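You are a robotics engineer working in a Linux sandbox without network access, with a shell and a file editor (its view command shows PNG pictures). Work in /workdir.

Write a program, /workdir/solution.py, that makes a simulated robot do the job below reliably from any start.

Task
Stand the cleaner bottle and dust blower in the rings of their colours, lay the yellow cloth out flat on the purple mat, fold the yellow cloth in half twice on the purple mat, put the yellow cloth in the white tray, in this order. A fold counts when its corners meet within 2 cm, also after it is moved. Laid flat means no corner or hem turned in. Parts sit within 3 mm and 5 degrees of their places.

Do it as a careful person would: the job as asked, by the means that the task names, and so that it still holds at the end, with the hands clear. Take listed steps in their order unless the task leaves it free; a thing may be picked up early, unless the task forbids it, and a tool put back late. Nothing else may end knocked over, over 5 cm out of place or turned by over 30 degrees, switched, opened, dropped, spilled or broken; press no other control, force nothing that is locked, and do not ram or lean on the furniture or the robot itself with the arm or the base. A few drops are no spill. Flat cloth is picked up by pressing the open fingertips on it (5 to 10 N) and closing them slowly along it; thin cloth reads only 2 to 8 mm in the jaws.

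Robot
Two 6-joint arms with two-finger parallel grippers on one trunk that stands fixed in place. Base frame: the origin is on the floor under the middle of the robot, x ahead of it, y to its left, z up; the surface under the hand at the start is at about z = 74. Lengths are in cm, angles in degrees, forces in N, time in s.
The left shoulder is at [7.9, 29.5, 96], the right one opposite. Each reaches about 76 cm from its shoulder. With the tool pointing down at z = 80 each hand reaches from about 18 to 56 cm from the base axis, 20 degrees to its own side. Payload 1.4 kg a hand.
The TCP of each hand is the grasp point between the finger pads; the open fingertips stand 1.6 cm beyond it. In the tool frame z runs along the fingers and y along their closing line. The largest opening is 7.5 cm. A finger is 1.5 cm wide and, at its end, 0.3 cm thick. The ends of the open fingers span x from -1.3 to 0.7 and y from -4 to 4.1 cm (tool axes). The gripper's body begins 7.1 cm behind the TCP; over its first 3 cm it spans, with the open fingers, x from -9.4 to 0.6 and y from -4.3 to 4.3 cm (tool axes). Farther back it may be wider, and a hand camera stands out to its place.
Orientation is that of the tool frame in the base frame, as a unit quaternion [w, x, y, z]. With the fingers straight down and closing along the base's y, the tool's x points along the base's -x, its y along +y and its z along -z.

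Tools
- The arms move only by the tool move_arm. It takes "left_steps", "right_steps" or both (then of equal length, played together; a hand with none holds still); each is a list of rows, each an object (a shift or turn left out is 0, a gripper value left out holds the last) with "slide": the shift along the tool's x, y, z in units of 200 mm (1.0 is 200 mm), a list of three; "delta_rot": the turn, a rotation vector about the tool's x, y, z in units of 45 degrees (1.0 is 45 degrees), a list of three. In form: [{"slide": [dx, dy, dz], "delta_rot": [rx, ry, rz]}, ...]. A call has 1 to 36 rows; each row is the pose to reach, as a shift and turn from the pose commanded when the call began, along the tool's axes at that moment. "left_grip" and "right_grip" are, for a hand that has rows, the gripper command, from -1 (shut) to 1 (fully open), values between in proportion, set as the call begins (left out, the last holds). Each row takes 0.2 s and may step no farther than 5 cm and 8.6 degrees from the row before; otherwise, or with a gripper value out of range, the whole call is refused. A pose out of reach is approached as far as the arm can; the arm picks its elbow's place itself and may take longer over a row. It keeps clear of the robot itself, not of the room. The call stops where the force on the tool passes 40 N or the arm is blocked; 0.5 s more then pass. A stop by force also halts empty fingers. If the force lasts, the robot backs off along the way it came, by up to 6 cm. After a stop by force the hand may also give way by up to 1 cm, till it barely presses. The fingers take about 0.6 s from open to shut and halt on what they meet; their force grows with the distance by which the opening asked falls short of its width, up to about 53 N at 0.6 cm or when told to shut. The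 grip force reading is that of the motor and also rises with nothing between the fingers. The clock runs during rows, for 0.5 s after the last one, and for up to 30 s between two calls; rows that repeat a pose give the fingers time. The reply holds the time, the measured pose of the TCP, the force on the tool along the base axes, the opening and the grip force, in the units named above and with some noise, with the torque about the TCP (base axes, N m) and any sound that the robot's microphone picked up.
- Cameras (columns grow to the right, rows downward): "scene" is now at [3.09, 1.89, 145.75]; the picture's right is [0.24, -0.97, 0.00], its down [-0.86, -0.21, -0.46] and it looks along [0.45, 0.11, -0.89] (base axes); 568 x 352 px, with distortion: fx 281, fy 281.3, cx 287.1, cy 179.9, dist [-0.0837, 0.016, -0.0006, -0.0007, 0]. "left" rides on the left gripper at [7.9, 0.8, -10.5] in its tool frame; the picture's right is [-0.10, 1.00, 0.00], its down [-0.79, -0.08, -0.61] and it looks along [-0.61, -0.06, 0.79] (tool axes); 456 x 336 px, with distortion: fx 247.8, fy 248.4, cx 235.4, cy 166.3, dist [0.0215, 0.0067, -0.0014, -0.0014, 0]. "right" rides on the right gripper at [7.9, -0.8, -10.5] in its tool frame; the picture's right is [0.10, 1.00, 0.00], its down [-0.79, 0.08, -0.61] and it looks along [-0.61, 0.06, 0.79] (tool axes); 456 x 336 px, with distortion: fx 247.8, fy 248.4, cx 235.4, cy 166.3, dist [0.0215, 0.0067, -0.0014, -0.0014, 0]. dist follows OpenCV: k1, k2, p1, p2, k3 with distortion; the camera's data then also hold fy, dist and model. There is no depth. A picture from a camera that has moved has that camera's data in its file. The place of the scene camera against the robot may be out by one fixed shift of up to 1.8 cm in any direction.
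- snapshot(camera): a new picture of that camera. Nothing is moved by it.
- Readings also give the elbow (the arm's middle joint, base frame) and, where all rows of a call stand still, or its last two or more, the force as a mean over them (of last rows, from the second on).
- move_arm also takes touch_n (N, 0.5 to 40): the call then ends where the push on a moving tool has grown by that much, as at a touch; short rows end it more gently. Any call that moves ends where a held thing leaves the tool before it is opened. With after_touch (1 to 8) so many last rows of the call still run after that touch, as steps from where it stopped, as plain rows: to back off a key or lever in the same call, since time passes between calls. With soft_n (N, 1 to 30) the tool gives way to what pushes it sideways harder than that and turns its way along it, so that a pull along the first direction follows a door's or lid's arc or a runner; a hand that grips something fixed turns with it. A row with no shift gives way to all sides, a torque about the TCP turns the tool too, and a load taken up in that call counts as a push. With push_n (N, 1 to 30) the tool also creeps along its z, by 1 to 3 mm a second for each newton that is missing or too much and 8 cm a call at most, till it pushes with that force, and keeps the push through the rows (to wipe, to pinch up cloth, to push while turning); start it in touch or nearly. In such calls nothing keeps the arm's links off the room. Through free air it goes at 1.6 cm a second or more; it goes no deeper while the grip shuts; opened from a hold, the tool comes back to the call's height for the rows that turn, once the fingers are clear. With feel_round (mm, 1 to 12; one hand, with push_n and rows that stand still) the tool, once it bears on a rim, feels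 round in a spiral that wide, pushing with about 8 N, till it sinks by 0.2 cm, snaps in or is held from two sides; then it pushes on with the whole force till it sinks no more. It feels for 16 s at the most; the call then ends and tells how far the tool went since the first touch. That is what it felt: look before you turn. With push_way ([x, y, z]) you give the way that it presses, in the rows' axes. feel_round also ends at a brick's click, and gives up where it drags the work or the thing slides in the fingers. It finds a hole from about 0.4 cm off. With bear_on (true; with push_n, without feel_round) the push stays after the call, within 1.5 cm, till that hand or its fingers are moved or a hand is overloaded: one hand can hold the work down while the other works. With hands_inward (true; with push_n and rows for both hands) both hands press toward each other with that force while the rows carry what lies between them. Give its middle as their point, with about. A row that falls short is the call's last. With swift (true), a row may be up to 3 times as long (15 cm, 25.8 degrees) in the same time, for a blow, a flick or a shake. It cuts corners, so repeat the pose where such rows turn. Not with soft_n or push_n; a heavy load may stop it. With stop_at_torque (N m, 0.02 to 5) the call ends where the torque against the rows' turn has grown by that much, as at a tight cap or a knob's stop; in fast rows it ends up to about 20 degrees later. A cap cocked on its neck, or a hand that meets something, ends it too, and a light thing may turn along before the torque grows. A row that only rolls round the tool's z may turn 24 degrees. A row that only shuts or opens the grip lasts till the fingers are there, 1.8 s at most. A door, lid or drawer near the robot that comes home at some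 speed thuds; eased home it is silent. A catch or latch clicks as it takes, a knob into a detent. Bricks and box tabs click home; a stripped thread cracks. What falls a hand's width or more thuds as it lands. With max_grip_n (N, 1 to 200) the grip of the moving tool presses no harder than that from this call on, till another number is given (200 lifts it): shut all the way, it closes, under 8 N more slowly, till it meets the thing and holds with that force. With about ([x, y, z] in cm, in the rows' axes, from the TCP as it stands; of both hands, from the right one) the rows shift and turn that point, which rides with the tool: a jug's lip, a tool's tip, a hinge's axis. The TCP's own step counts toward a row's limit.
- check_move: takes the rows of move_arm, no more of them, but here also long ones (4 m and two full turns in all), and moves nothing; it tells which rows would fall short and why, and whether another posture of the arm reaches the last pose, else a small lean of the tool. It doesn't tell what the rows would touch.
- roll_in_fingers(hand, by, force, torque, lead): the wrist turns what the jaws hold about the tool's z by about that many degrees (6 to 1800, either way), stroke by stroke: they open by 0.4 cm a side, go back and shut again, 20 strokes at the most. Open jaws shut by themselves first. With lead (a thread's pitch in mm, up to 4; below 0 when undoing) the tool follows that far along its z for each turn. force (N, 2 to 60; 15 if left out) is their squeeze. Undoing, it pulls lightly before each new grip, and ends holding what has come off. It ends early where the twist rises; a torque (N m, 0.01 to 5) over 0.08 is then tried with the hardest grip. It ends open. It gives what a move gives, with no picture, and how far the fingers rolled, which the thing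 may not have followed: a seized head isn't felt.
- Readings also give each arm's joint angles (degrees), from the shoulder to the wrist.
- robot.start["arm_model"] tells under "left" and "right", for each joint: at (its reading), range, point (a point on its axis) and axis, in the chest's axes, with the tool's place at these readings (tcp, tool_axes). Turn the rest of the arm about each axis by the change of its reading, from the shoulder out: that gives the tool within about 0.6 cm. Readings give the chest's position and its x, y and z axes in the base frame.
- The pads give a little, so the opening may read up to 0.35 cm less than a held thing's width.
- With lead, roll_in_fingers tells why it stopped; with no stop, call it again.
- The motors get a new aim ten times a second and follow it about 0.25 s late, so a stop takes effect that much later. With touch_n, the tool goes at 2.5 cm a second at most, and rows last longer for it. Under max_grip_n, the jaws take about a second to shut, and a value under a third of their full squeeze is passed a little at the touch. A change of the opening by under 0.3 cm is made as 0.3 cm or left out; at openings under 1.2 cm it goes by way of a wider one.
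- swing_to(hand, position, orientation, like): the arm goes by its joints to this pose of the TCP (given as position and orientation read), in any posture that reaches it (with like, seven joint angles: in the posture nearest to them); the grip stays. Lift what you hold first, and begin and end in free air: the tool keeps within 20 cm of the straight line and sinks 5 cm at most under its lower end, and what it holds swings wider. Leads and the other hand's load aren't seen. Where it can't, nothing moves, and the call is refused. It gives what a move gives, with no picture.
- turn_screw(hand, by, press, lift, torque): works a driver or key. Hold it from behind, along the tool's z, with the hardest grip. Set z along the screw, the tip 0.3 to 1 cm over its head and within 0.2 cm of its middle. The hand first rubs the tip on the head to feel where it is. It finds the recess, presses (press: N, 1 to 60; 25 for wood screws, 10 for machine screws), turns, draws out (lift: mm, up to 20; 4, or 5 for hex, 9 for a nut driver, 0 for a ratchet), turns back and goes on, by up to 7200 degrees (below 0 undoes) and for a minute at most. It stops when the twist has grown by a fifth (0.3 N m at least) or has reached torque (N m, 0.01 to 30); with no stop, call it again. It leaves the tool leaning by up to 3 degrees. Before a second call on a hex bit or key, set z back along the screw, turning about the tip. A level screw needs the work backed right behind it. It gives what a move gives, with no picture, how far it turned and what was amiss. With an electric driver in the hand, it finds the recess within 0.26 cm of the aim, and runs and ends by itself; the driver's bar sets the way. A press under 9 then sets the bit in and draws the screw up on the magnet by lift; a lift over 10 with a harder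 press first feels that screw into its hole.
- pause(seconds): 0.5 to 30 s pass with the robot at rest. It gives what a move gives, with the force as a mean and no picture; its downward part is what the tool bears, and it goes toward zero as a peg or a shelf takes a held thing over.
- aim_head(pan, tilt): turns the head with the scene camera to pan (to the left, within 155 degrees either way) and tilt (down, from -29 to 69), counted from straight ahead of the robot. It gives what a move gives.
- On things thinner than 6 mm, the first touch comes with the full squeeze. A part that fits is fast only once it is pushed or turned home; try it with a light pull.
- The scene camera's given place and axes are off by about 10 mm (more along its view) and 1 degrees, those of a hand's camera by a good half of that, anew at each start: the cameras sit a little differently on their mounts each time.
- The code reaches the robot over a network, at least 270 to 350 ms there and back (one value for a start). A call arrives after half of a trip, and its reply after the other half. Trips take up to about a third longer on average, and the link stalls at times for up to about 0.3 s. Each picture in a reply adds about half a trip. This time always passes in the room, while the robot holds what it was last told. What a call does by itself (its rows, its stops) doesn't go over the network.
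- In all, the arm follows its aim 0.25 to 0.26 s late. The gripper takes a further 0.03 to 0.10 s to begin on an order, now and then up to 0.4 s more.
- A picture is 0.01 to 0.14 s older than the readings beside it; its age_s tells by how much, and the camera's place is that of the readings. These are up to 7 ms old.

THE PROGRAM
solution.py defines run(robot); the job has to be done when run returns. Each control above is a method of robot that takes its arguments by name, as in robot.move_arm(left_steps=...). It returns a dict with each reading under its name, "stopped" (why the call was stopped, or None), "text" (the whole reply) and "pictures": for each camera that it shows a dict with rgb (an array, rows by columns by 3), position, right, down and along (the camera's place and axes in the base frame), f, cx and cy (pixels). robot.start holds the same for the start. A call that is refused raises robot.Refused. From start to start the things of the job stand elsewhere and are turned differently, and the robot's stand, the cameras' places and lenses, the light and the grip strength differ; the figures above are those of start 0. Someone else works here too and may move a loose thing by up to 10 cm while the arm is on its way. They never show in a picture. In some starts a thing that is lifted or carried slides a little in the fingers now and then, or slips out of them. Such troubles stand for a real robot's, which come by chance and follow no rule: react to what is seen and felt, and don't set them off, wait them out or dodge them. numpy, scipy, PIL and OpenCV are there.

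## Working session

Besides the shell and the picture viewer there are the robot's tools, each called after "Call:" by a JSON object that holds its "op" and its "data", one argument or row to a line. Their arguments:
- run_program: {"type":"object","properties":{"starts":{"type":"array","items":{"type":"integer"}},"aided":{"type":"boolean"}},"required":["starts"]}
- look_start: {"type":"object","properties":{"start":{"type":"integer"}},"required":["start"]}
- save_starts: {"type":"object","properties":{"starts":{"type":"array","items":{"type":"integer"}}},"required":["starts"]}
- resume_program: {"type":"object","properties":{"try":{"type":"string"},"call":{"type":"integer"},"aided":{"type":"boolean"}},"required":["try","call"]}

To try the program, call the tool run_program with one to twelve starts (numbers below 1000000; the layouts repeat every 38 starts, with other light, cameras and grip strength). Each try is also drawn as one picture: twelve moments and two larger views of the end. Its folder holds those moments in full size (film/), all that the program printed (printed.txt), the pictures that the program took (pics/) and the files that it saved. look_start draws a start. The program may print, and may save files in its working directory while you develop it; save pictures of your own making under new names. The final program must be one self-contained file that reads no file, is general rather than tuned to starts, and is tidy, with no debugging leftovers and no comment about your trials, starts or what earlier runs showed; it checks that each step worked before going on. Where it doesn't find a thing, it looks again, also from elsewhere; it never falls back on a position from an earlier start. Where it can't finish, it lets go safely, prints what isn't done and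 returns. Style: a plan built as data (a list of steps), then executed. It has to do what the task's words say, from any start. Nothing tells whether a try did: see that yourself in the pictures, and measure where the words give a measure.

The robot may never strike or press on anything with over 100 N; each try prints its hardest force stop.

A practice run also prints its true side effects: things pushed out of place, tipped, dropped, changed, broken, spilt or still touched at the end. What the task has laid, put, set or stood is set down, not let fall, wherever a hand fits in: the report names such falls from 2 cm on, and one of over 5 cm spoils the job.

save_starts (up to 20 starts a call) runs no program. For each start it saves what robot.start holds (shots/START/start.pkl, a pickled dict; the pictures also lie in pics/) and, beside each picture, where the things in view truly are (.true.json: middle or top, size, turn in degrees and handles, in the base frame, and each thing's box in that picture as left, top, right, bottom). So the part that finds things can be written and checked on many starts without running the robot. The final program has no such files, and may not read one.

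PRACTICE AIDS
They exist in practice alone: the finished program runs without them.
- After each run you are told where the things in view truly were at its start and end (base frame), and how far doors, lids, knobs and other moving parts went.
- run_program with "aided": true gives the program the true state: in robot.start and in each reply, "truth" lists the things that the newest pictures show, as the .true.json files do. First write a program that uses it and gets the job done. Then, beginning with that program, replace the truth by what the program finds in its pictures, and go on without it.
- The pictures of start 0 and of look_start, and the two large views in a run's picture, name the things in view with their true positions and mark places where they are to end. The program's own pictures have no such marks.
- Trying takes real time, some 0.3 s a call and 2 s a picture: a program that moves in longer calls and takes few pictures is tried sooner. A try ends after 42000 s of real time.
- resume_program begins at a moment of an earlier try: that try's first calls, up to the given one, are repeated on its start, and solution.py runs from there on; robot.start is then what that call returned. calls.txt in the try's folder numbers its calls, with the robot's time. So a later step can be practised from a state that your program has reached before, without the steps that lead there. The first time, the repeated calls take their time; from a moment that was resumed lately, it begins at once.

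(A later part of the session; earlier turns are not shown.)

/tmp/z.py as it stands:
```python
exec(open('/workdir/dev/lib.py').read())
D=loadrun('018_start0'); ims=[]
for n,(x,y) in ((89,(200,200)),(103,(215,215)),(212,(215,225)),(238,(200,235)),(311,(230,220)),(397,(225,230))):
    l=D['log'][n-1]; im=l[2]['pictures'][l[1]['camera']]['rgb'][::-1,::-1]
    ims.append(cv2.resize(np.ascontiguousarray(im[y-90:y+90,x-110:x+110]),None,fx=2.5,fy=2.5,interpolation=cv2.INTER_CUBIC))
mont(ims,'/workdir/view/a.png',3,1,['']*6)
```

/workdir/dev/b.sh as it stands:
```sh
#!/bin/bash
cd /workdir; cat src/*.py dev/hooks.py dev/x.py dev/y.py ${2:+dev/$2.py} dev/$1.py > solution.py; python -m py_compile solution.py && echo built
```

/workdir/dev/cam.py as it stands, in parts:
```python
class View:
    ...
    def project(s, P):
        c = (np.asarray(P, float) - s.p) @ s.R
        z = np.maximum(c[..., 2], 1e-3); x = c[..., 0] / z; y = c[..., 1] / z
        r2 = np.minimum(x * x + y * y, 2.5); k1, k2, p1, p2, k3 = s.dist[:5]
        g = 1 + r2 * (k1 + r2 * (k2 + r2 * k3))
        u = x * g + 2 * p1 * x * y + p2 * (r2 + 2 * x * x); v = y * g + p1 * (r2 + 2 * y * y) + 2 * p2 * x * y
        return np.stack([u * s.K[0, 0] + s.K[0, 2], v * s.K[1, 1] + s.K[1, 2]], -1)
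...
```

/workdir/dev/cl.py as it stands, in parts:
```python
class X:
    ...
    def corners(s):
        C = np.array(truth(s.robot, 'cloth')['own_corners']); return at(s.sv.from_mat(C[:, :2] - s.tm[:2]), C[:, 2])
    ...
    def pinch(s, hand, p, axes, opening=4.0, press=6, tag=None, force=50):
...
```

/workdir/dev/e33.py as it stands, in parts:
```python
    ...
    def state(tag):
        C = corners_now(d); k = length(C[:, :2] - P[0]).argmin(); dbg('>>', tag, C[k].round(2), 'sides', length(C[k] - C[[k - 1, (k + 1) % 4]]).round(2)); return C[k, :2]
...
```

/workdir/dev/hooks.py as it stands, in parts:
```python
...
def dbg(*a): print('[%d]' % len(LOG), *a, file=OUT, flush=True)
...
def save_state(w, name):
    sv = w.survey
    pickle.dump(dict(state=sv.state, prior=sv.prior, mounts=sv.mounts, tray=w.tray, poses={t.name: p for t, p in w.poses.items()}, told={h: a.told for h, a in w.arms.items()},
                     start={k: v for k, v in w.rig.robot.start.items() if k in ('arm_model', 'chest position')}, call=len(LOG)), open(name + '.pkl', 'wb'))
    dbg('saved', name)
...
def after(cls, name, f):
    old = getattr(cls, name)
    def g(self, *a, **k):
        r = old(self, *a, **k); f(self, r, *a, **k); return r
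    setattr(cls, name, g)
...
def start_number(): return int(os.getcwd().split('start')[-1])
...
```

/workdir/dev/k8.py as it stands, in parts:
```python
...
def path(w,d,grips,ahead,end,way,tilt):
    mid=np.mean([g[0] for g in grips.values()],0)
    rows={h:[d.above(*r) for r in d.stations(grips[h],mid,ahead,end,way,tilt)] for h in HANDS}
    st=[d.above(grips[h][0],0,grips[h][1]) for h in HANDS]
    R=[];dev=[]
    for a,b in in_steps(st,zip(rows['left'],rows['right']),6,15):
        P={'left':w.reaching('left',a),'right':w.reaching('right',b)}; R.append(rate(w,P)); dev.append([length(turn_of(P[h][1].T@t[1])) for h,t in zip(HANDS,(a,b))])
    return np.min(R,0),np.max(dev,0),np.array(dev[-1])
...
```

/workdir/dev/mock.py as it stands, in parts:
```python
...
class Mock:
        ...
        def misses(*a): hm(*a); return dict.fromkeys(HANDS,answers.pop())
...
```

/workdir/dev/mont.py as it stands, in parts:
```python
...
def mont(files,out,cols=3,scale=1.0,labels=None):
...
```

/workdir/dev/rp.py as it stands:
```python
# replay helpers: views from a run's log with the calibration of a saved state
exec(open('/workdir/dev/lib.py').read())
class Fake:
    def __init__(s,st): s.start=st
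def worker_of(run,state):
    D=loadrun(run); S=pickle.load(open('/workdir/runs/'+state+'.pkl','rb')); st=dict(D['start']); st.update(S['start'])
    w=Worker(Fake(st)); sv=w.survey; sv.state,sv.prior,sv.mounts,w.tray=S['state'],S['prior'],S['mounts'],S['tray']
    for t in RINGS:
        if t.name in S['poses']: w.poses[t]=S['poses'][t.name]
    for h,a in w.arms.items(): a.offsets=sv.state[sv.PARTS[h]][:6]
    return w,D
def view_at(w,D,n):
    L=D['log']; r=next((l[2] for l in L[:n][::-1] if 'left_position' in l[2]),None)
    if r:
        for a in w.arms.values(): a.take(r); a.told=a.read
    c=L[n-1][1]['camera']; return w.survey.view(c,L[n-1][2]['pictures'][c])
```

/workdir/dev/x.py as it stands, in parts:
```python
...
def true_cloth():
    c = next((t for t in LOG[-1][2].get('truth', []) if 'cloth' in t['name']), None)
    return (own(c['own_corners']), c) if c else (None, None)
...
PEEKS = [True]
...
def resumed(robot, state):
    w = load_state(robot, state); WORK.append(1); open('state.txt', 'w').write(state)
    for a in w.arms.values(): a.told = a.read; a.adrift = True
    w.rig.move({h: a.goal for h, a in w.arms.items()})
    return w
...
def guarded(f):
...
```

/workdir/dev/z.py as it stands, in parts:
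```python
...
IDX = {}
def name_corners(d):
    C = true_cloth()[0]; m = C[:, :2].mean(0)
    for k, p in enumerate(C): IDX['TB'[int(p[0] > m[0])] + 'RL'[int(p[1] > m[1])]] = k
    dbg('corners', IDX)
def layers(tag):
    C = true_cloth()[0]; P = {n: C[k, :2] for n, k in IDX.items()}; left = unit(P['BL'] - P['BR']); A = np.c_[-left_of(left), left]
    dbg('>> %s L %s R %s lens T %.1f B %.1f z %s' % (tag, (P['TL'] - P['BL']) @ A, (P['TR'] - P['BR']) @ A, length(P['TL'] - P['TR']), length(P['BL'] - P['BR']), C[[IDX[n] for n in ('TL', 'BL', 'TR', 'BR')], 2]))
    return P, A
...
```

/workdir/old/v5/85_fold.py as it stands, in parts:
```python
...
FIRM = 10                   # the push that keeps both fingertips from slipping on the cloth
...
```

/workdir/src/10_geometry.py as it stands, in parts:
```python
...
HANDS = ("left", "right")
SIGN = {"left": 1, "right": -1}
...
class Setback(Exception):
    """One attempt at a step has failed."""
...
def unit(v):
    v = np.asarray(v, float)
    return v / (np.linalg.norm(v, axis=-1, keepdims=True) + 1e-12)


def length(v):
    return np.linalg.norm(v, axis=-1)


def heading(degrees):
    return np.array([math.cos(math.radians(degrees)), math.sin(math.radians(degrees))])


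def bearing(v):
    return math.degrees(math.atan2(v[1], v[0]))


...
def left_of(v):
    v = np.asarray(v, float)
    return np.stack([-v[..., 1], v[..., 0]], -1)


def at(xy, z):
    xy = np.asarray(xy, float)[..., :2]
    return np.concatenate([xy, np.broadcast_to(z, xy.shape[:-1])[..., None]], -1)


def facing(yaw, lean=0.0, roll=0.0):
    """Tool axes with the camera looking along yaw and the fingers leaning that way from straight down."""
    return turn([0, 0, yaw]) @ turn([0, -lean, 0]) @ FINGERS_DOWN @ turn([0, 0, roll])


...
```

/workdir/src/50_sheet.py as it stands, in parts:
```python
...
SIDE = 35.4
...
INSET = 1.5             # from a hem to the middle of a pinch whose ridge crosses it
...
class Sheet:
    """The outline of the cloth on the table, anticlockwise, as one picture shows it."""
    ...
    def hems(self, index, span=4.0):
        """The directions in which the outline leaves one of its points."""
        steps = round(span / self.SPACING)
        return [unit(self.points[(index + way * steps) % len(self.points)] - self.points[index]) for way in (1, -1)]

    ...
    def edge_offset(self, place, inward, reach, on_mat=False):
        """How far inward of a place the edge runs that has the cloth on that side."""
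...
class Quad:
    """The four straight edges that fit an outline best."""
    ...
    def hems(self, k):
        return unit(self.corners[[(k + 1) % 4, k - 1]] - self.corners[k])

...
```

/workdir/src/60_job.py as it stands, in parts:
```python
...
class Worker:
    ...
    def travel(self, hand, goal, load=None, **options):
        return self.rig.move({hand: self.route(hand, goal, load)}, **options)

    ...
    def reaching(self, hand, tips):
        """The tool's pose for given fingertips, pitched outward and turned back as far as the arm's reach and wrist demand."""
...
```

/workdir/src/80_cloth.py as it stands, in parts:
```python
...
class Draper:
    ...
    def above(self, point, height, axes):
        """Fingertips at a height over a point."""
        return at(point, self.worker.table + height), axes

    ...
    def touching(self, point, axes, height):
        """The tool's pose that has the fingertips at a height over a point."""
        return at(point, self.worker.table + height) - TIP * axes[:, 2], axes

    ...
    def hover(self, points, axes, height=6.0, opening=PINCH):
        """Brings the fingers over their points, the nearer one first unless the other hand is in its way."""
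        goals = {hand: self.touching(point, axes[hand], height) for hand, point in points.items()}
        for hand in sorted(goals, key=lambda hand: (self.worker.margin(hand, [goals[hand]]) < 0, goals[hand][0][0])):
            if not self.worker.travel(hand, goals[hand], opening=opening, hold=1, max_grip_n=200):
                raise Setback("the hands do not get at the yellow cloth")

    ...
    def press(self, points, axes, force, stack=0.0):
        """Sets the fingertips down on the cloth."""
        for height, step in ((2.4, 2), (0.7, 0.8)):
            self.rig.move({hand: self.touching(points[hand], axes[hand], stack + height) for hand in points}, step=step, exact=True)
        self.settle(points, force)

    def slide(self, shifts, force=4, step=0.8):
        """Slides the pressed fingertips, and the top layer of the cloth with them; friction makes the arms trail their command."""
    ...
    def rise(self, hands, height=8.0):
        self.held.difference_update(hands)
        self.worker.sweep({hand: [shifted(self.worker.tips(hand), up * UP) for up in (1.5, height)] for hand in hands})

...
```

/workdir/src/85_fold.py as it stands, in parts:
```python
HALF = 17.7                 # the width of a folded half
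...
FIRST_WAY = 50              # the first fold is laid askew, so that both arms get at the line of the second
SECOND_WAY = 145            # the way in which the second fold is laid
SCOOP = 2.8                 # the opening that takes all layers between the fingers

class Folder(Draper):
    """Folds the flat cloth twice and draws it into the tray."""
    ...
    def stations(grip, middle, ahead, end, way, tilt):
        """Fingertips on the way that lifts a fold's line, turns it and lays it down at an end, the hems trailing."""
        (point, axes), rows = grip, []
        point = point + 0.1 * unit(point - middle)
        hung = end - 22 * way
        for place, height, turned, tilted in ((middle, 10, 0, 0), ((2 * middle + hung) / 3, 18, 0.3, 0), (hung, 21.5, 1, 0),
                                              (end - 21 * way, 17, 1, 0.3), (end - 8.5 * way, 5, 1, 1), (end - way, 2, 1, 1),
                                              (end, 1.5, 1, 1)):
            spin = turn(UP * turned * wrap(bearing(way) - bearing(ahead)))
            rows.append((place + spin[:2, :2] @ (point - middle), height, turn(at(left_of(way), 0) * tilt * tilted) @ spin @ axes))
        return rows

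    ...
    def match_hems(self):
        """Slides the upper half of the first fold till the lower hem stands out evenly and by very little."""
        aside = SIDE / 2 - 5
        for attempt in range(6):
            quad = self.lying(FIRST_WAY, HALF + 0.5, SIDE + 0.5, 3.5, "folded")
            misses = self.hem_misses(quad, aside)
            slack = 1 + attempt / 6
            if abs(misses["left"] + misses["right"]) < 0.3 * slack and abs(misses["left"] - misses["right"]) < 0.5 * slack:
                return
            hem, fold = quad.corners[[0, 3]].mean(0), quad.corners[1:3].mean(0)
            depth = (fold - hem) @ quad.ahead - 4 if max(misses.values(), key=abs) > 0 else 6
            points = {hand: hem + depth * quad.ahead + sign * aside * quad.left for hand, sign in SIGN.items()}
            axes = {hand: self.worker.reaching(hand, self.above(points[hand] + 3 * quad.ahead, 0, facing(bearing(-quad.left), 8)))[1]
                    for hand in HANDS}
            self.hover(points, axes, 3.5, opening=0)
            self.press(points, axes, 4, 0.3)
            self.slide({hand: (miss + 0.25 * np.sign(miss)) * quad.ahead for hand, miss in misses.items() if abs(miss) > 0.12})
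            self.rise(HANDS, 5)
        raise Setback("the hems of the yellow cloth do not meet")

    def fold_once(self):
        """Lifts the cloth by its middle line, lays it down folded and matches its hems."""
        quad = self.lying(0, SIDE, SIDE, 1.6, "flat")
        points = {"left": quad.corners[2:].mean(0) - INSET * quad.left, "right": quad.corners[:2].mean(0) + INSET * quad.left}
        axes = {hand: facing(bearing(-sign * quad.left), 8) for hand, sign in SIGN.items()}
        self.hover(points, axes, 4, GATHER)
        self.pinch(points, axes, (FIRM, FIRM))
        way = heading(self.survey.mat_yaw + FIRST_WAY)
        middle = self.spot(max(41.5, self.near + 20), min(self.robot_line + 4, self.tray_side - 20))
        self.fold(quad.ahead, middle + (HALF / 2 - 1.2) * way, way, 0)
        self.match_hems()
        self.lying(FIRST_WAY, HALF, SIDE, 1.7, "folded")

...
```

Call:
{"op": "resume_program", "data": {
  "try": "120_start10",
  "call": 177,
  "aided": true
}}

```text
start 10: the program ran to its end; ended at 430 s after 19 calls; force stops 0; side effects: none; picture: runs/128_start10/film.png
truly, at the start (base frame, cm): blue screen cleaner bottle middle [44.1, 12.5, 81.2], turned 177.0 degrees; red dust blower middle [30.5, 4.4, 80.4], turned -28.0 degrees; yellow cloth middle [37.2, -32.0, 75.9], its own corners [[34.8, -26.1, 74.1], [27.2, -32.1, 74.5], [42.1, -36.5, 74.1], [40.3, -25.6, 74.1]], 25% lying open; purple mat top [49.6, 3.6, 74.0], turned -90.0 degrees; white tray top [31.8, 41.9, 74.4], turned -90.0 degrees; white tray middle [35.6, 41.9, 75.8], turned -90.0 degrees; red-taped hard disk middle [32.6, 69.8, 79.6], turned -90.0 degrees; disk holder middle [32.6, 69.8, 75.6], turned -90.0 degrees
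truly, at the end (base frame, cm): blue screen cleaner bottle middle [48.1, 47.0, 81.6], turned -131.0 degrees; red dust blower middle [47.9, 37.0, 80.8], turned 37.0 degrees; yellow cloth middle [42.3, 3.5, 74.3], its own corners [[51.1, -13.4, 74.1], [24.9, 10.7, 74.1], [22.5, 7.9, 74.1], [48.9, -15.8, 74.1]], 54% lying open; purple mat top [49.6, 3.6, 74.0], turned -90.0 degrees; white tray top [31.8, 41.9, 74.4], turned -90.0 degrees; white tray middle [35.6, 41.9, 75.8], turned -90.0 degrees; red-taped hard disk middle [32.6, 69.8, 79.6], turned -90.0 degrees; disk holder middle [32.6, 69.8, 75.6], turned -90.0 degrees
```

Call:
{"op": "resume_program", "data": {
  "try": "120_start4",
  "call": 212,
  "aided": true
}}

```text
start 4: the program ran to its end; ended at 542 s after 19 calls; force stops 0; side effects: none; picture: runs/129_start4/film.png
truly, at the start (base frame, cm): blue screen cleaner bottle middle [49.1, 24.4, 81.2], turned 36.0 degrees; red dust blower middle [50.1, 7.2, 80.4], turned 51.0 degrees; yellow cloth middle [43.5, -26.6, 75.7], its own corners [[40.3, -21.2, 74.1], [33.9, -28.8, 74.3], [50.4, -29.6, 74.1], [47.3, -19.0, 74.1]], 27% lying open; purple mat top [54.6, 8.6, 74.0], turned -90.0 degrees; white tray top [36.8, 46.9, 74.4], turned -90.0 degrees; white tray middle [40.6, 46.9, 75.8], turned -90.0 degrees; red-taped hard disk middle [37.6, 74.8, 79.6], turned -90.0 degrees; disk holder middle [37.6, 74.8, 75.6], turned -90.0 degrees
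truly, at the end (base frame, cm): blue screen cleaner bottle middle [53.0, 51.9, 81.6], turned 69.0 degrees; red dust blower middle [53.0, 42.1, 80.8], turned 93.0 degrees; yellow cloth middle [41.6, 3.5, 74.4], its own corners [[51.3, -13.9, 74.3], [47.6, -15.0, 74.6], [22.8, 9.9, 74.3], [24.2, 9.5, 74.1]], 51% lying open; purple mat top [54.6, 8.6, 74.0], turned -90.0 degrees; white tray top [36.8, 46.9, 74.4], turned -90.0 degrees; white tray middle [40.6, 46.9, 75.8], turned -90.0 degrees; disk holder middle [37.6, 74.8, 75.6], turned -90.0 degrees
```

Call:
{"op": "resume_program", "data": {
  "try": "120_start10",
  "call": 177,
  "aided": true
}}

```text
start 10: the program ran to its end; ended at 433 s after 19 calls; force stops 0; side effects: none; picture: runs/130_start10/film.png
truly, at the start (base frame, cm): blue screen cleaner bottle middle [44.1, 12.5, 81.2], turned 177.0 degrees; red dust blower middle [30.5, 4.4, 80.4], turned -28.0 degrees; yellow cloth middle [37.2, -32.0, 75.9], its own corners [[34.8, -26.1, 74.1], [27.2, -32.1, 74.5], [42.1, -36.5, 74.1], [40.3, -25.6, 74.1]], 25% lying open; purple mat top [49.6, 3.6, 74.0], turned -90.0 degrees; white tray top [31.8, 41.9, 74.4], turned -90.0 degrees; white tray middle [35.6, 41.9, 75.8], turned -90.0 degrees; red-taped hard disk middle [32.6, 69.8, 79.6], turned -90.0 degrees; disk holder middle [32.6, 69.8, 75.6], turned -90.0 degrees
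truly, at the end (base frame, cm): blue screen cleaner bottle middle [48.1, 47.0, 81.6], turned -131.0 degrees; red dust blower middle [47.9, 37.0, 80.8], turned 37.0 degrees; yellow cloth middle [43.0, 4.8, 74.2], its own corners [[50.9, -13.2, 74.1], [24.6, 10.9, 74.1], [24.3, 10.7, 74.2], [50.6, -13.2, 74.2]], 51% lying open; purple mat top [49.6, 3.6, 74.0], turned -90.0 degrees; white tray top [31.8, 41.9, 74.4], turned -90.0 degrees; white tray middle [35.6, 41.9, 75.8], turned -90.0 degrees; red-taped hard disk middle [32.6, 69.8, 79.6], turned -90.0 degrees; disk holder middle [32.6, 69.8, 75.6], turned -90.0 degrees
```

Call:
{"op": "resume_program", "data": {
  "try": "120_start4",
  "call": 212,
  "aided": true
}}

```text
start 4: the program ran to its end; ended at 538 s after 19 calls; force stops 0; side effects: none; picture: runs/131_start4/film.png
truly, at the start (base frame, cm): blue screen cleaner bottle middle [49.1, 24.4, 81.2], turned 36.0 degrees; red dust blower middle [50.1, 7.2, 80.4], turned 51.0 degrees; yellow cloth middle [43.5, -26.6, 75.7], its own corners [[40.3, -21.2, 74.1], [33.9, -28.8, 74.3], [50.4, -29.6, 74.1], [47.3, -19.0, 74.1]], 27% lying open; purple mat top [54.6, 8.6, 74.0], turned -90.0 degrees; white tray top [36.8, 46.9, 74.4], turned -90.0 degrees; white tray middle [40.6, 46.9, 75.8], turned -90.0 degrees; red-taped hard disk middle [37.6, 74.8, 79.6], turned -90.0 degrees; disk holder middle [37.6, 74.8, 75.6], turned -90.0 degrees
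truly, at the end (base frame, cm): blue screen cleaner bottle middle [53.0, 51.9, 81.6], turned 69.0 degrees; red dust blower middle [53.0, 42.1, 80.8], turned 93.0 degrees; yellow cloth middle [42.2, 4.5, 74.4], its own corners [[51.1, -13.5, 74.4], [49.3, -12.8, 75.4], [24.4, 11.3, 74.1], [26.0, 7.9, 74.1]], 49% lying open; purple mat top [54.6, 8.6, 74.0], turned -90.0 degrees; white tray top [36.8, 46.9, 74.4], turned -90.0 degrees; white tray middle [40.6, 46.9, 75.8], turned -90.0 degrees; disk holder middle [37.6, 74.8, 75.6], turned -90.0 degrees
```

Call:
{"op": "resume_program", "data": {
  "try": "120_start10",
  "call": 177,
  "aided": true
}}

```text
start 10: the program ran to its end; ended at 445 s after 27 calls; force stops 0; side effects: none; picture: runs/132_start10/film.png
truly, at the start (base frame, cm): blue screen cleaner bottle middle [44.1, 12.5, 81.2], turned 177.0 degrees; red dust blower middle [30.5, 4.4, 80.4], turned -28.0 degrees; yellow cloth middle [37.2, -32.0, 75.9], its own corners [[34.8, -26.1, 74.1], [27.2, -32.1, 74.5], [42.1, -36.5, 74.1], [40.3, -25.6, 74.1]], 25% lying open; purple mat top [49.6, 3.6, 74.0], turned -90.0 degrees; white tray top [31.8, 41.9, 74.4], turned -90.0 degrees; white tray middle [35.6, 41.9, 75.8], turned -90.0 degrees; red-taped hard disk middle [32.6, 69.8, 79.6], turned -90.0 degrees; disk holder middle [32.6, 69.8, 75.6], turned -90.0 degrees
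truly, at the end (base frame, cm): blue screen cleaner bottle middle [48.1, 47.0, 81.6], turned -131.0 degrees; red dust blower middle [47.9, 37.0, 80.8], turned 37.0 degrees; yellow cloth middle [42.8, 4.8, 74.2], its own corners [[50.8, -12.8, 74.1], [24.7, 11.5, 74.1], [23.6, 9.3, 74.1], [50.7, -13.3, 74.1]], 51% lying open; purple mat top [49.6, 3.6, 74.0], turned -90.0 degrees; white tray top [31.8, 41.9, 74.4], turned -90.0 degrees; white tray middle [35.6, 41.9, 75.8], turned -90.0 degrees; red-taped hard disk middle [32.6, 69.8, 79.6], turned -90.0 degrees; disk holder middle [32.6, 69.8, 75.6], turned -90.0 degrees
```

Call:
{"op": "resume_program", "data": {
  "try": "120_start4",
  "call": 212,
  "aided": true
}}

```text
start 4: the program ran to its end; ended at 542 s after 19 calls; force stops 0; side effects: none; picture: runs/133_start4/film.png
truly, at the start (base frame, cm): blue screen cleaner bottle middle [49.1, 24.4, 81.2], turned 36.0 degrees; red dust blower middle [50.1, 7.2, 80.4], turned 51.0 degrees; yellow cloth middle [43.5, -26.6, 75.7], its own corners [[40.3, -21.2, 74.1], [33.9, -28.8, 74.3], [50.4, -29.6, 74.1], [47.3, -19.0, 74.1]], 27% lying open; purple mat top [54.6, 8.6, 74.0], turned -90.0 degrees; white tray top [36.8, 46.9, 74.4], turned -90.0 degrees; white tray middle [40.6, 46.9, 75.8], turned -90.0 degrees; red-taped hard disk middle [37.6, 74.8, 79.6], turned -90.0 degrees; disk holder middle [37.6, 74.8, 75.6], turned -90.0 degrees
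truly, at the end (base frame, cm): blue screen cleaner bottle middle [53.0, 51.9, 81.6], turned 69.0 degrees; red dust blower middle [53.0, 42.1, 80.8], turned 93.0 degrees; yellow cloth middle [42.1, 4.0, 74.3], its own corners [[51.3, -13.5, 74.3], [48.0, -14.8, 74.7], [23.1, 10.5, 74.3], [24.3, 10.0, 74.1]], 52% lying open; purple mat top [54.6, 8.6, 74.0], turned -90.0 degrees; white tray top [36.8, 46.9, 74.4], turned -90.0 degrees; white tray middle [40.6, 46.9, 75.8], turned -90.0 degrees; disk holder middle [37.6, 74.8, 75.6], turned -90.0 degrees
```

```bash
cd /workdir; for r in runs/12[89]_* runs/13[0-3]_*; do echo $r; grep -E ">> |pinched|CRASH|Error|STOP|SETB" $r/dbg.txt | cut -c1-190; done; python dev/tv.py x.8 c6 mark 128_start10 129_start4 130_start10 131_start4 132_start10 133_start4 lifted strip
```

```text
runs/128_start10
[1] >> bias -0.6
[10]    pinched left [44.1 15.5] yaw -90 lean 8 gap 0.19 right [ 43.9 -16. ] yaw 90 lean 8 gap 0.11
[19] >> strip L [-3.69 -0.13] R [-3.26 -0.01] lens T 35.5 B 35.6 z [0.1 0.1 0.1 0.1]
runs/129_start4
[1] >> bias -0.6
[10]    pinched left [43.2 16.2] yaw -89 lean 8 gap 0.20 right [ 44.3 -15.6] yaw 91 lean 8 gap 0.17
[19] >> strip L [-0.61  1.32] R [-3.25  2.08] lens T 35.1 B 35.8 z [0.3 0.1 0.6 0.3]
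runs/130_start10
[1] >> bias 0.6
[10]    pinched left [42.9 15.5] yaw -90 lean 8 gap 0.22 right [ 42.7 -16. ] yaw 90 lean 8 gap 0.19
[19] >> strip L [-0.35  0.09] R [-0.2   0.22] lens T 35.5 B 35.7 z [0.2 0.1 0.2 0.1]
runs/131_start4
[1] >> bias 0.6
[10]    pinched left [42.  16.1] yaw -89 lean 8 gap 0.65 right [ 43.1 -15.6] yaw 91 lean 8 gap 0.20
[19] >> strip L [1.55 3.42] R [-0.64  1.82] lens T 34.7 B 33.0 z [0.1 0.1 1.4 0.4]
runs/132_start10
[1] >> bias 0
[10]    STOPPED stopped in row 3 (left hand): the held thing left the tool; the commanded pose is now the measured one
[18]    pinched left [43.5 15.5] yaw -90 lean 8 gap 0.30 right [ 43.3 -16. ] yaw 90 lean 8 gap 0.19
[27] >> strip L [-2.36 -0.69] R [-0.43 -0.27] lens T 35.3 B 35.7 z [0.1 0.1 0.1 0.1]
runs/133_start4
[1] >> bias 0
[10]    pinched left [42.6 16.1] yaw -89 lean 8 gap 0.24 right [ 43.7 -15.6] yaw 91 lean 8 gap 0.17
[19] >> strip L [-0.41  1.23] R [-3.15  1.64] lens T 35.5 B 35.8 z [0.3 0.1 0.7 0.3]
```

View /workdir/view/a.png

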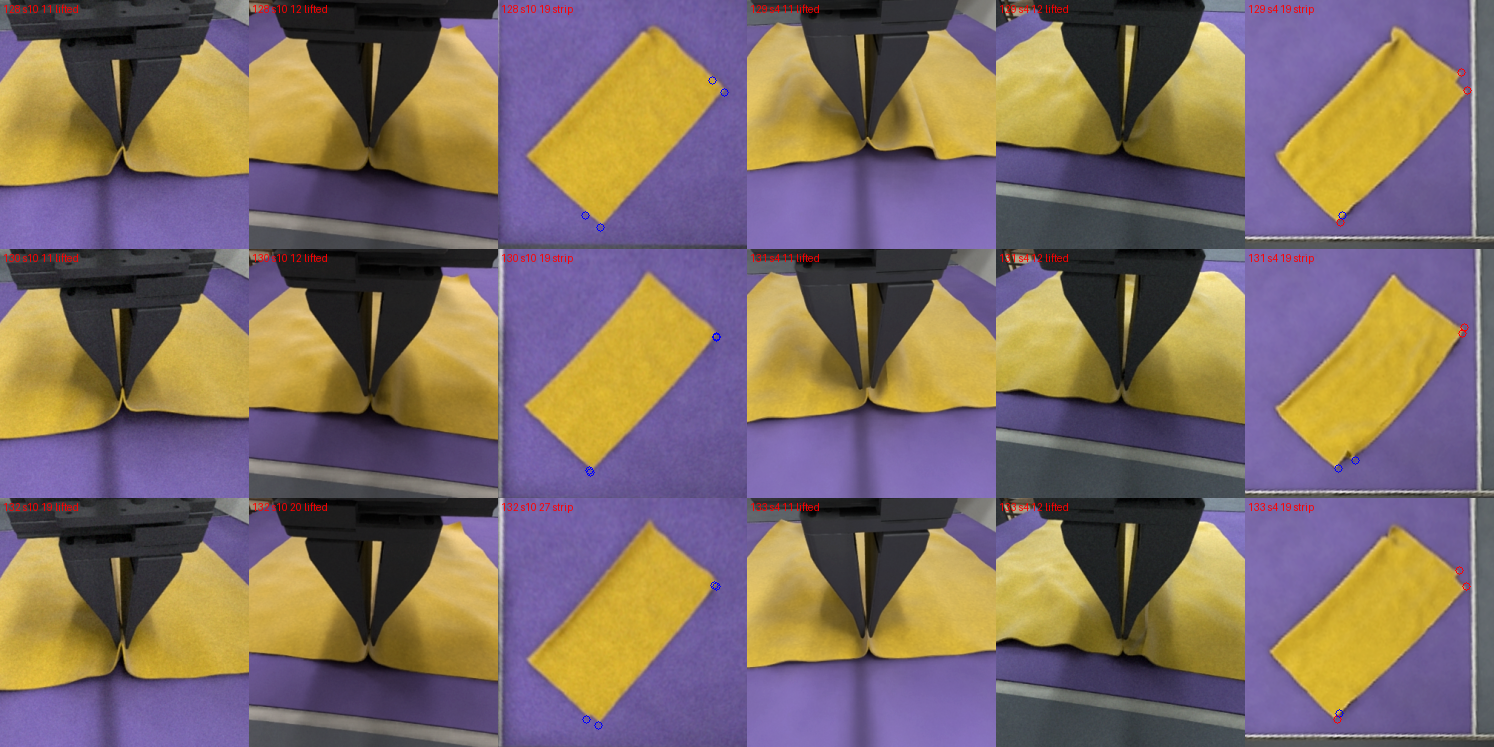

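```bash
cd /workdir && cat src/30_survey.py; cat dev/lib.py
```

```text
# ---------------------------------------------------------------- calibration against the mat

MAT = np.array([69.2, 49.2])                    # depth and width
TIP_SEEN = np.array([0.62, 3.95, 1.32])        # the corner of an open finger that its camera sees as its end


def mat_border(view):
    """Pixels where the purple meets its pale border."""
    mask = cv2.morphologyEx(view.colour("purple").astype(np.uint8), cv2.MORPH_OPEN, np.ones((3, 3)))
    green = view.smooth[..., 1]
    found = [np.zeros((0, 2))]
    for outline in outlines(mask, 300):
        pixels, normals = outline[::4], outward(outline)[::4]
        edge, rise = steepest(green, pixels, normals, 3)
        inside, outside = sample(green, edge - 3 * normals), sample(green, edge + 1.5 * normals)
        keep = view.shows(edge, 5) & (rise > 0.07 * inside) & (outside > 1.2 * inside)
        keep &= sample(view.saturation, edge + 1.5 * normals) < 0.3
        found.append(edge[keep])
    return np.vstack(found)


def finger_ends(views):
    """The ends of both open fingers, which stay dark while the room behind them changes."""
    light = np.mean([view.value for view in views], 0)
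    floor = np.percentile(light[230:], 30)
    mask = cv2.morphologyEx((light < (floor + np.median(light[60:200])) / 2).astype(np.uint8), cv2.MORPH_OPEN, np.ones((3, 3)))
    count, labels, stats, _ = cv2.connectedComponentsWithStats(mask[:235])
    fingers = sorted((k for k in range(1, count) if stats[k, 1] + stats[k, 3] == 235), key=lambda k: -stats[k, 4])[:2]
    ends = []
    for k in sorted(fingers, key=lambda k: stats[k, 0]):
        v = stats[k, 1]
        u = int(np.flatnonzero(labels[v] == k).mean())
        if not (90 < v < 200 and 100 < u < 370):
            return None
        patch = cv2.resize(light[v - 8:v + 16, u - 12:u + 12], None, fx=4, fy=4, interpolation=cv2.INTER_CUBIC)
        shape = outlines(patch < (np.median(patch[:16]) + np.percentile(patch[-24:], 10)) / 2)
        if not shape:
            return None
        ends.append((shape[0][shape[0][:, 1] <= shape[0][:, 1].min() + 5].mean(0) + 0.5) / 4 - 0.5 + [u - 12, v - 8])
    return np.array(ends) if len(ends) == 2 else None


class Survey:
    """Finds the joints' offsets, the cameras' mounts and the mat's place from pictures of its border."""

    PARTS = {"left": slice(0, 12), "right": slice(12, 24), "scene": slice(24, 33), "mat": slice(33, 37)}
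    ARM_SPREAD = [1.0, 1.0, 1.5, 2.0, 2.0, 2.0, 0.6, 0.6, 0.8, 0.7, 0.7, 0.7]
    SPREAD = np.array(ARM_SPREAD * 2 + [0.8, 0.8, 1.2, 1.0, 1.0, 1.0, 1.0, 1.0, 1.0] + [30, 30, 30, 0.3])

    def __init__(self, rig):
        self.rig = rig
        self.state = np.zeros(37)
        self.prior = np.zeros(37)
        self.state[36] = self.prior[36] = 74.0
        self.borders = []
        self.fingers = {}
        self.mounts = {}

    @property
    def table(self):
        return self.state[36]

    @property
    def mat_middle(self):
        return self.state[33:35]

    @property
    def mat_yaw(self):
        return self.state[35]

    def to_mat(self, xy):
        return (np.asarray(xy)[..., :2] - self.mat_middle) @ turn([0, 0, self.mat_yaw])[:2, :2]

    def from_mat(self, xy):
        return np.asarray(xy, float) @ turn([0, 0, self.mat_yaw])[:2, :2].T + self.mat_middle

    def camera(self, view, state):
        """True place and axes of the camera that took a picture."""
        part = state[self.PARTS[view.name]]
        position, axes = view.given
        if view.name == "scene":
            return position + axes @ part[:3] + part[6:], axes @ turn(part[3:6])
        true = self.rig.arms[view.name].linkage.forward(view.joints + part[:6])
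        change = true[1] @ view.tool[1].T
        return true[0] + change @ (position + axes @ part[6:9] - view.tool[0]), change @ axes @ turn(part[9:])

    def view(self, name, picture):
        view = View(picture)
        view.name = name
        if name in HANDS:
            arm = self.rig.arms[name]
            view.joints, view.tool, view.hand_pose, view.gap = arm.joints, arm.read, arm.pose, arm.gap
            self.mounts.setdefault(name, ((view.given[0] - arm.read[0]) @ arm.read[1], arm.read[1].T @ view.given[1]))
        view.position, view.axes = self.camera(view, self.state)
        return view

    def look(self, name):
        return self.view(name, self.rig.call("snapshot", camera=name)["pictures"][name])

    def add(self, view):
        """Takes a picture into the calibration."""
        pixels = mat_border(view)
        if len(pixels) > 20:
            self.borders.append((view, view.local_rays(pixels)))

    def add_fingers(self, views):
        """Takes the fingertips of one hand into the calibration, from several of its pictures."""
        ends = finger_ends(views)
        if ends is not None:
            self.fingers[views[0].name] = views[0].local_rays(ends)

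    def tips_seen(self, hand, state):
        """Both open fingertips in the axes of their camera."""
        part = state[self.PARTS[hand]]
        position, axes = self.mounts[hand]
        return (TIP_SEEN * [[1, -1, 1], [1, 1, 1]] - position - axes @ part[6:9]) @ axes @ turn(part[9:])

    def border_misses(self, view, rays, state):
        """By how many pixels each ray misses each of the mat's four edges, and where it meets the table."""
        position, axes = self.camera(view, state)
        frame = turn([0, 0, state[35]])
        origin = (position - state[[33, 34, 36]]) @ frame
        rays = rays @ axes.T @ frame
        normals = unit(np.array([[origin[2], 0, side * MAT[0] / 2 - origin[0]] for side in (1, -1)] +
                                [[0, origin[2], side * MAT[1] / 2 - origin[1]] for side in (1, -1)]))
        return rays @ normals.T * view.focal, origin[:2] - rays[:, :2] * origin[2] / np.minimum(rays[:, 2:], -1e-3)

    def find_mat(self, view):
        """First guess of the mat's place: the rectangle that runs through most of the border."""
        points = view.on_plane(mat_border(view), self.table)[:, :2]
        inside = view.on_plane(np.argwhere(view.colour("purple"))[::25, ::-1], self.table)[:, :2]
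        if len(points) < 40 or len(inside) < 100:
            return False
        middle = np.median(inside, 0)
        shifts = np.arange(-25, 25, 0.5)
        best = (0,)
        for yaw in bearing(middle) + np.arange(-44, 45):
            frame = turn([0, 0, yaw])[:2, :2]
            local = (points - middle) @ frame
            votes = [np.exp(-((np.abs(local[:, k] - shifts[:, None]) - MAT[k] / 2) / 1.5) ** 2).sum(1) -
                     len(points) * (np.abs(((inside - middle) @ frame)[:, k] - shifts[:, None]) > MAT[k] / 2 + 3).mean(1)
                     for k in (0, 1)]
            best = max(best, (votes[0].max() + votes[1].max(), yaw, *(middle + frame @ shifts[[v.argmax() for v in votes]])))
        self.state[33:36] = self.prior[33:36] = best[2], best[3], best[1]
        return best[0] > 30

    def solve(self, scales=(16, 8, 4, 2, 1, 0.7, 0.7)):
        """Robust least squares over all pictures so far; gives the typical miss in pixels."""
        for scale in scales:
            normal = np.diag(self.SPREAD ** -2.0)
            slope = normal @ (self.state - self.prior)
            seen = []
            for name, misses, sigma in self.terms(scale):
                columns = np.r_[self.PARTS[name], self.PARTS["mat"]]
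                miss = misses(self.state)
                change = np.array([misses(self.state + 1e-3 * np.eye(37)[k]) - miss for k in columns]) * 1e3
                weight = 1 / sigma ** 2 / (1 + (miss / scale) ** 2) ** 2 if sigma > 1 else np.full(len(miss), sigma ** -2)
                normal[np.ix_(columns, columns)] += change * weight @ change.T
                slope[columns] += change @ (weight * miss)
                seen.append(miss)
            self.state = self.state - np.linalg.solve(normal, slope)
        for hand in HANDS:
            self.rig.arms[hand].offsets = self.state[self.PARTS[hand]][:6]
        return np.median(np.abs(np.concatenate(seen)))

    def terms(self, scale):
        for view, rays in self.borders:
            misses, spots = self.border_misses(view, rays, self.state)
            beyond = np.abs(spots) > MAT / 2 + scale
            edge = (np.abs(misses) + 1e3 * beyond[:, [1, 1, 0, 0]]).argmin(1)
            pick = np.arange(len(rays)), edge
            yield view.name, lambda s, v=view, r=rays, p=pick: self.border_misses(v, r, s)[0][p], 4.0
        for hand, rays in self.fingers.items():
            yield hand, lambda s, h=hand, r=rays: 250 * (unit(self.tips_seen(h, s)) - r).ravel(), 0.8
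import sys,json,glob,os,pickle
sys.path.insert(0,'/workdir/dev')
for f in sorted(glob.glob('/workdir/src/*.py')): exec(compile(open(f).read(),f,'exec'))
from mont import mont
from PIL import Image
np.set_printoptions(suppress=True,linewidth=200,precision=2)
def start(s):
    d=pickle.load(open(f'/workdir/shots/{s}/start.pkl','rb')); T={}
    for c in ['scene','left','right']:
        for t in json.load(open(f'/workdir/shots/{s}/pics/000_{c}.true.json'))['things']:
            T[t['name'].split()[-1]+('_top' if 'top' in t else '')]=t
    return d,T
def loadpic(f):
    p=json.load(open(f[:-4]+'.json')); p['rgb']=np.array(Image.open(f).convert('RGB')); return p
def loadrun(d):
    D=pickle.load(open(f'/workdir/runs/{d}/log.pkl','rb'))
    for l in D['log']:
        for pic in l[2].get('pictures',{}).values():
            if isinstance(pic['rgb'],str): pic['rgb']=cv2.imread(f'/workdir/runs/{d}/'+pic['rgb'])[...,::-1].copy()
    return D
```

```bash
cd /workdir && python - <<'E'
import re
p='src/85_fold.py'; s=open(p).read()
s=s.replace('''SCOOP = 2.8 ''','''CREASE = 3.5                # the opening from which a fold's line is pinched up; from a wider one it strays
TAUT = 0.6                  # how far each hand is sent outward along that line
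SCOOP = 2.8 ''')
s=s.replace("point + 0.1 * unit(point - middle)","point + TAUT * unit(point - middle)")
a=s.index("            hem, fold = quad.corners[[0, 3]]"); b=s.index("        raise Setback(\"the hems of")
s=s[:a]+'''            fold, twist = quad.corners[1:3].mean(0), (misses["left"] - misses["right"]) / (2 * aside)
            depths = {hand: 4 if miss > -0.2 else 13 for hand, miss in misses.items()}
            points = {hand: fold - depths[hand] * quad.ahead + sign * aside * quad.left for hand, sign in SIGN.items()}
            axes = {hand: self.worker.reaching(hand, self.above(points[hand] + 3 * quad.ahead, 0, facing(bearing(-quad.left), 8)))[1]
                    for hand in HANDS}
            self.hover(points, axes, 3.5, opening=0)
            self.press(points, axes, 4, 0.3)
            self.slide({hand: (1.2 * miss + 0.25 * np.sign(miss)) * quad.ahead + twist * depths[hand] * quad.left
                        for hand, miss in misses.items() if abs(miss) > 0.12})
            self.rise(HANDS, 5)
'''+s[b:]
a=s.index("    def fold_once"); b=s.index("        way = heading(self.survey.mat_yaw + FIRST_WAY)")
s=s[:a]+'''    def middle_of(self, hand, place, inward, axes):
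        """The middle of a long edge, as seen by the hand that is to pinch it."""
        position, _ = self.touching(place, axes, 0)
        self.worker.travel(hand, (position - 12.5 * axes[:, 2], axes), opening=0, hold=1, max_grip_n=200)
        sheet, along = self.sheet(hand), left_of(inward)
        ends = [side * sheet.edge_offset(place + 5 * inward - side * HALF * along, side * along, 3) for side in (1, -1)]
        return place + np.mean(ends) * along + np.mean([sheet.edge_offset(place + aside * along, inward, 2.5) for aside in (-4, 4)]) * inward

    def fold_once(self):
        """Lifts the cloth by its middle line, lays it down folded and matches its hems."""
        quad = self.lying(0, SIDE, SIDE, 1.6, "flat")
        places = {"left": quad.corners[2:].mean(0), "right": quad.corners[:2].mean(0)}
        axes = {hand: facing(bearing(-sign * quad.left), 8) for hand, sign in SIGN.items()}
        points = {hand: self.middle_of(hand, places[hand], -sign * quad.left, axes[hand]) - INSET * sign * quad.left for hand, sign in SIGN.items()}
        self.hover(points, axes, 4, CREASE)
        self.pinch(points, axes, (FIRM, FIRM))
'''+s[b:]
open(p,'w').write(s)
E
cat >> dev/z.py <<'E'
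def _middle(s, r, hand, place, inward, axes):
    C = true_cloth()[0]; t = ''
    if C is not None:
        K = C[np.argsort((C[:, :2] - place) @ inward)]; K = K[:2] if length(K[0] - K[3]) > 34 and abs((K[0] - K[3])[:2] @ inward) > 20 else K
        t = 'true along %.2f' % ((K[:, :2].mean(0) - place) @ left_of(inward))
    dbg('   middle', hand, 'along %.2f in %.2f' % ((r - place) @ left_of(inward), (r - place) @ inward), t)
after(Folder, 'middle_of', _middle)
_lying2 = Folder.lying
def lying(s, way, depth, width, leeway, what):
    try: return _lying2(s, way, depth, width, leeway, what)
    finally:
        if what == 'flat' and true_cloth()[0] is not None: name_corners(s)
        elif what == 'folded' and IDX: layers('strip')
Folder.lying = lying
E
cat > dev/e96.py <<'E'
PEEKS.clear()
def go(robot):
    w = resumed(robot, '120_start%d/stood' % start_number()); d = Folder(w)
    d.fold_once(); save_state(w, 'strip')
run = guarded(go)
E
bash dev/b.sh e96 z
```

```text
built
```

Call:
{"op": "resume_program", "data": {
  "try": "120_start10",
  "call": 177,
  "aided": true
}}

```text
start 10: the program ran to its end; ended at 516 s after 59 calls; force stops 0; side effects: none; picture: runs/134_start10/film.png
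truly, at the start (base frame, cm): blue screen cleaner bottle middle [44.1, 12.5, 81.2], turned 177.0 degrees; red dust blower middle [30.5, 4.4, 80.4], turned -28.0 degrees; yellow cloth middle [37.2, -32.0, 75.9], its own corners [[34.8, -26.1, 74.1], [27.2, -32.1, 74.5], [42.1, -36.5, 74.1], [40.3, -25.6, 74.1]], 25% lying open; purple mat top [49.6, 3.6, 74.0], turned -90.0 degrees; white tray top [31.8, 41.9, 74.4], turned -90.0 degrees; white tray middle [35.6, 41.9, 75.8], turned -90.0 degrees; red-taped hard disk middle [32.6, 69.8, 79.6], turned -90.0 degrees; disk holder middle [32.6, 69.8, 75.6], turned -90.0 degrees
truly, at the end (base frame, cm): blue screen cleaner bottle middle [48.1, 47.0, 81.6], turned -131.0 degrees; red dust blower middle [47.9, 37.0, 80.8], turned 37.0 degrees; yellow cloth middle [43.2, 4.4, 74.2], its own corners [[50.9, -13.7, 74.1], [26.4, 9.9, 74.1], [25.0, 9.8, 74.3], [51.0, -13.6, 74.3]], 51% lying open; purple mat top [49.6, 3.6, 74.0], turned -90.0 degrees; white tray top [31.8, 41.9, 74.4], turned -90.0 degrees; white tray middle [35.6, 41.9, 75.8], turned -90.0 degrees; red-taped hard disk middle [32.6, 69.8, 79.6], turned -90.0 degrees; disk holder middle [32.6, 69.8, 75.6], turned -90.0 degrees
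```

Call:
{"op": "resume_program", "data": {
  "try": "120_start4",
  "call": 212,
  "aided": true
}}

```text
start 4: the program ran to its end; ended at 621 s after 57 calls; force stops 0; side effects: none; picture: runs/135_start4/film.png
truly, at the start (base frame, cm): blue screen cleaner bottle middle [49.1, 24.4, 81.2], turned 36.0 degrees; red dust blower middle [50.1, 7.2, 80.4], turned 51.0 degrees; yellow cloth middle [43.5, -26.6, 75.7], its own corners [[40.3, -21.2, 74.1], [33.9, -28.8, 74.3], [50.4, -29.6, 74.1], [47.3, -19.0, 74.1]], 27% lying open; purple mat top [54.6, 8.6, 74.0], turned -90.0 degrees; white tray top [36.8, 46.9, 74.4], turned -90.0 degrees; white tray middle [40.6, 46.9, 75.8], turned -90.0 degrees; red-taped hard disk middle [37.6, 74.8, 79.6], turned -90.0 degrees; disk holder middle [37.6, 74.8, 75.6], turned -90.0 degrees
truly, at the end (base frame, cm): blue screen cleaner bottle middle [53.0, 51.9, 81.6], turned 69.0 degrees; red dust blower middle [53.0, 42.1, 80.8], turned 93.0 degrees; yellow cloth middle [43.2, 5.3, 74.3], its own corners [[51.2, -13.1, 74.3], [50.8, -12.1, 75.3], [24.7, 11.6, 74.3], [24.7, 10.8, 74.3]], 51% lying open; purple mat top [54.6, 8.6, 74.0], turned -90.0 degrees; white tray top [36.8, 46.9, 74.4], turned -90.0 degrees; white tray middle [40.6, 46.9, 75.8], turned -90.0 degrees; disk holder middle [37.6, 74.8, 75.6], turned -90.0 degrees
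```

```bash
cd /workdir; for r in runs/13[45]_*; do echo $r; grep -E ">> |pinched|CRASH|Error|STOP|SETB|middle|misses|saved" $r/dbg.txt | cut -c1-190; done; python dev/tv.py x.8 c6 mark 134_start10 135_start4 middle_of folded hem_misses
```

```text
runs/134_start10
[4]    middle left along -0.77 in -0.50 true along -1.02
[6]    middle right along 0.31 in 0.24 true along 0.88
[14]    pinched left [42.8 16.4] yaw -90 lean 8 gap 0.22 right [ 42.9 -16.2] yaw 90 lean 8 gap 0.16
[21] >> strip L [-2.17  1.38] R [-0.21 -0.07] lens T 35.4 B 33.9 z [0.1 0.1 0.1 0.1]
[23]    misses L 1.18 R 1.67
[37] >> strip L [-1.41  0.31] R [ 2.04 -0.67] lens T 35.2 B 34.0 z [0.2 0.1 0.5 0.1]
[39]    misses L 0.30 R -1.25
[55] >> strip L [-1.04  0.94] R [ 0.14 -0.  ] lens T 35.0 B 34.0 z [0.3 0.1 0.3 0.1]
[57]    misses L 0.05 R 0.20
[59] >> strip L [-1.04  0.94] R [ 0.14 -0.  ] lens T 35.0 B 34.0 z [0.3 0.1 0.3 0.1]
[59] saved strip
runs/135_start4
[4]    middle left along -0.24 in 0.18 true along -0.03
[6]    middle right along 0.24 in 0.48 true along 0.38
[14]    pinched left [42.3 16.4] yaw -89 lean 8 gap 0.20 right [ 43.5 -15.5] yaw 91 lean 8 gap 0.24
[21] >> strip L [-1.17  0.56] R [-1.79  0.94] lens T 35.3 B 35.7 z [0.5 0.1 0.6 0.2]
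[23]    misses L 1.55 R 1.79
[37] >> strip L [0.67 0.6 ] R [-0.09  1.  ] lens T 35.3 B 35.7 z [0.4 0.3 1.4 0.4]
[39]    misses L 0.20 R 0.55
[53] >> strip L [0.59 0.54] R [0.47 0.97] lens T 35.3 B 35.7 z [0.3 0.3 1.3 0.3]
[55]    misses L 0.15 R -0.05
[57] >> strip L [0.59 0.54] R [0.47 0.97] lens T 35.3 B 35.7 z [0.3 0.3 1.3 0.3]
[57] saved strip
```

View /workdir/view/a.png

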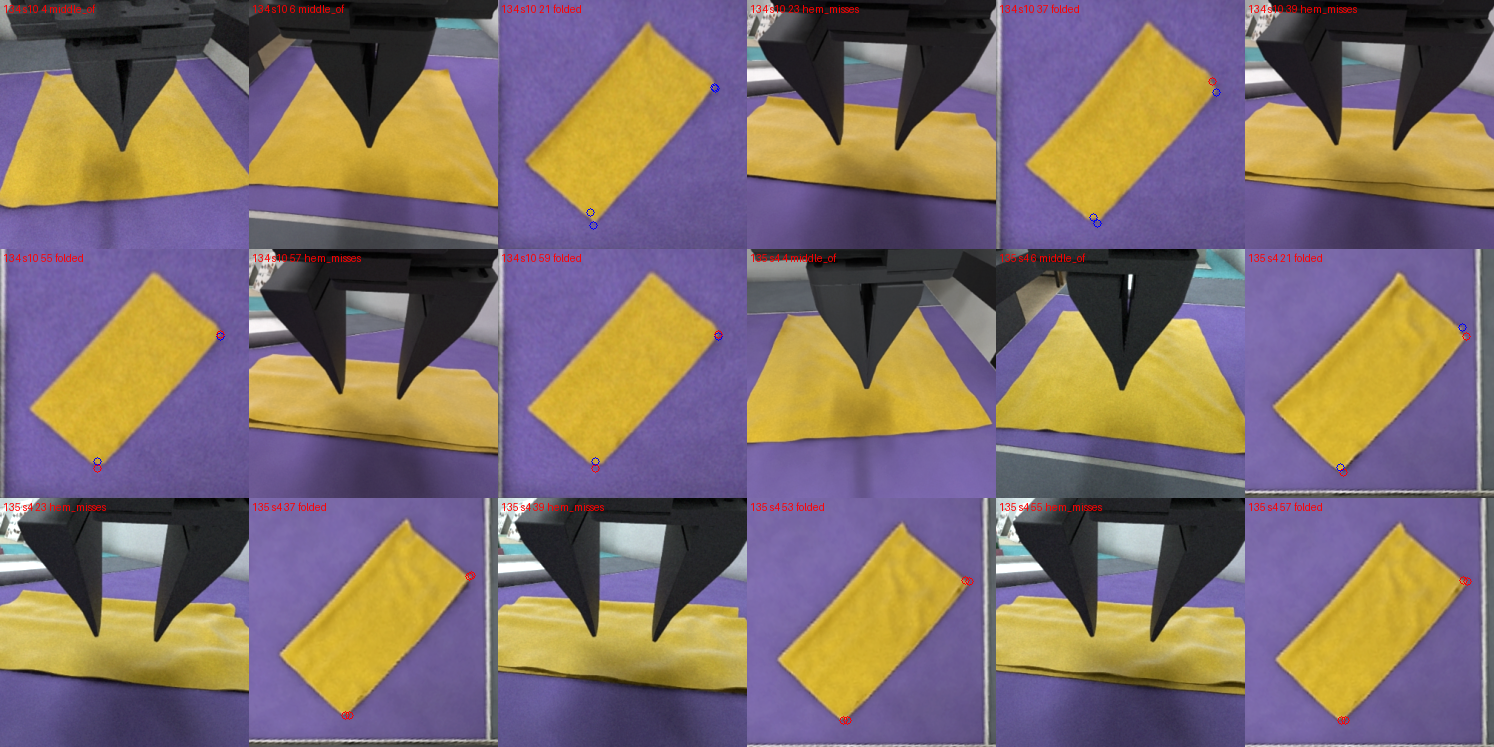

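```bash
cd /workdir && cat > dev/rect.py <<'E'
# usage: rect.py way cx cy half px run:n,n ... : rectified hand views round a point given in the strip's frame (relative to the nearest earlier scene quad)
exec(open('/workdir/dev/rp.py').read())
def quad_before(w,D,n,way):
    k=max(m for t,m in D['extra'] if m<n and D['log'][m-1][1]['camera']=='scene'); return Quad(Sheet(view_at(w,D,k),w.survey),w.survey.mat_yaw+way)
def opened(run):
    p=f'/workdir/runs/{run}/state.txt'; return worker_of(run,open(p).read() if os.path.exists(p) else run+'/stood')
def rect(v,z,c,way,a,b,px=0.05):
    u=np.arange(a[1],a[0],-px); t=np.arange(b[1],b[0],-px)
    im=cv2.remap(v.rgb,v.project(at(c+u[:,None,None]*way+t[:,None]*left_of(way),z)).astype(np.float32),None,cv2.INTER_CUBIC)
    return np.clip(im*(225/max(np.percentile(im[...,0],95),60)),0,255).astype(np.uint8)
E
cat > /tmp/a.py <<'E'
exec(open('/workdir/dev/rect.py').read())
ims=[];labs=[]
for run in ('124_start10','125_start4'):
    w,D=opened(run)
    for tag,n in D['extra']:
        if tag in('rside','lside','hem'):
            q=quad_before(w,D,n,50); v=view_at(w,D,n)
            if tag=='hem': continue
            c,way=(q.corners[:2].mean(0),q.left) if tag=='rside' else (q.corners[2:].mean(0),-q.left)
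            ims.append(rect(v,w.table+.2,c,way,(-2,5),(-11,11),.03)); labs.append(f'{run} {n} {tag}')
mont(ims,'/workdir/view/a.png',2,1,labs)
E
python /tmp/a.py
```

```text
(no output)
```

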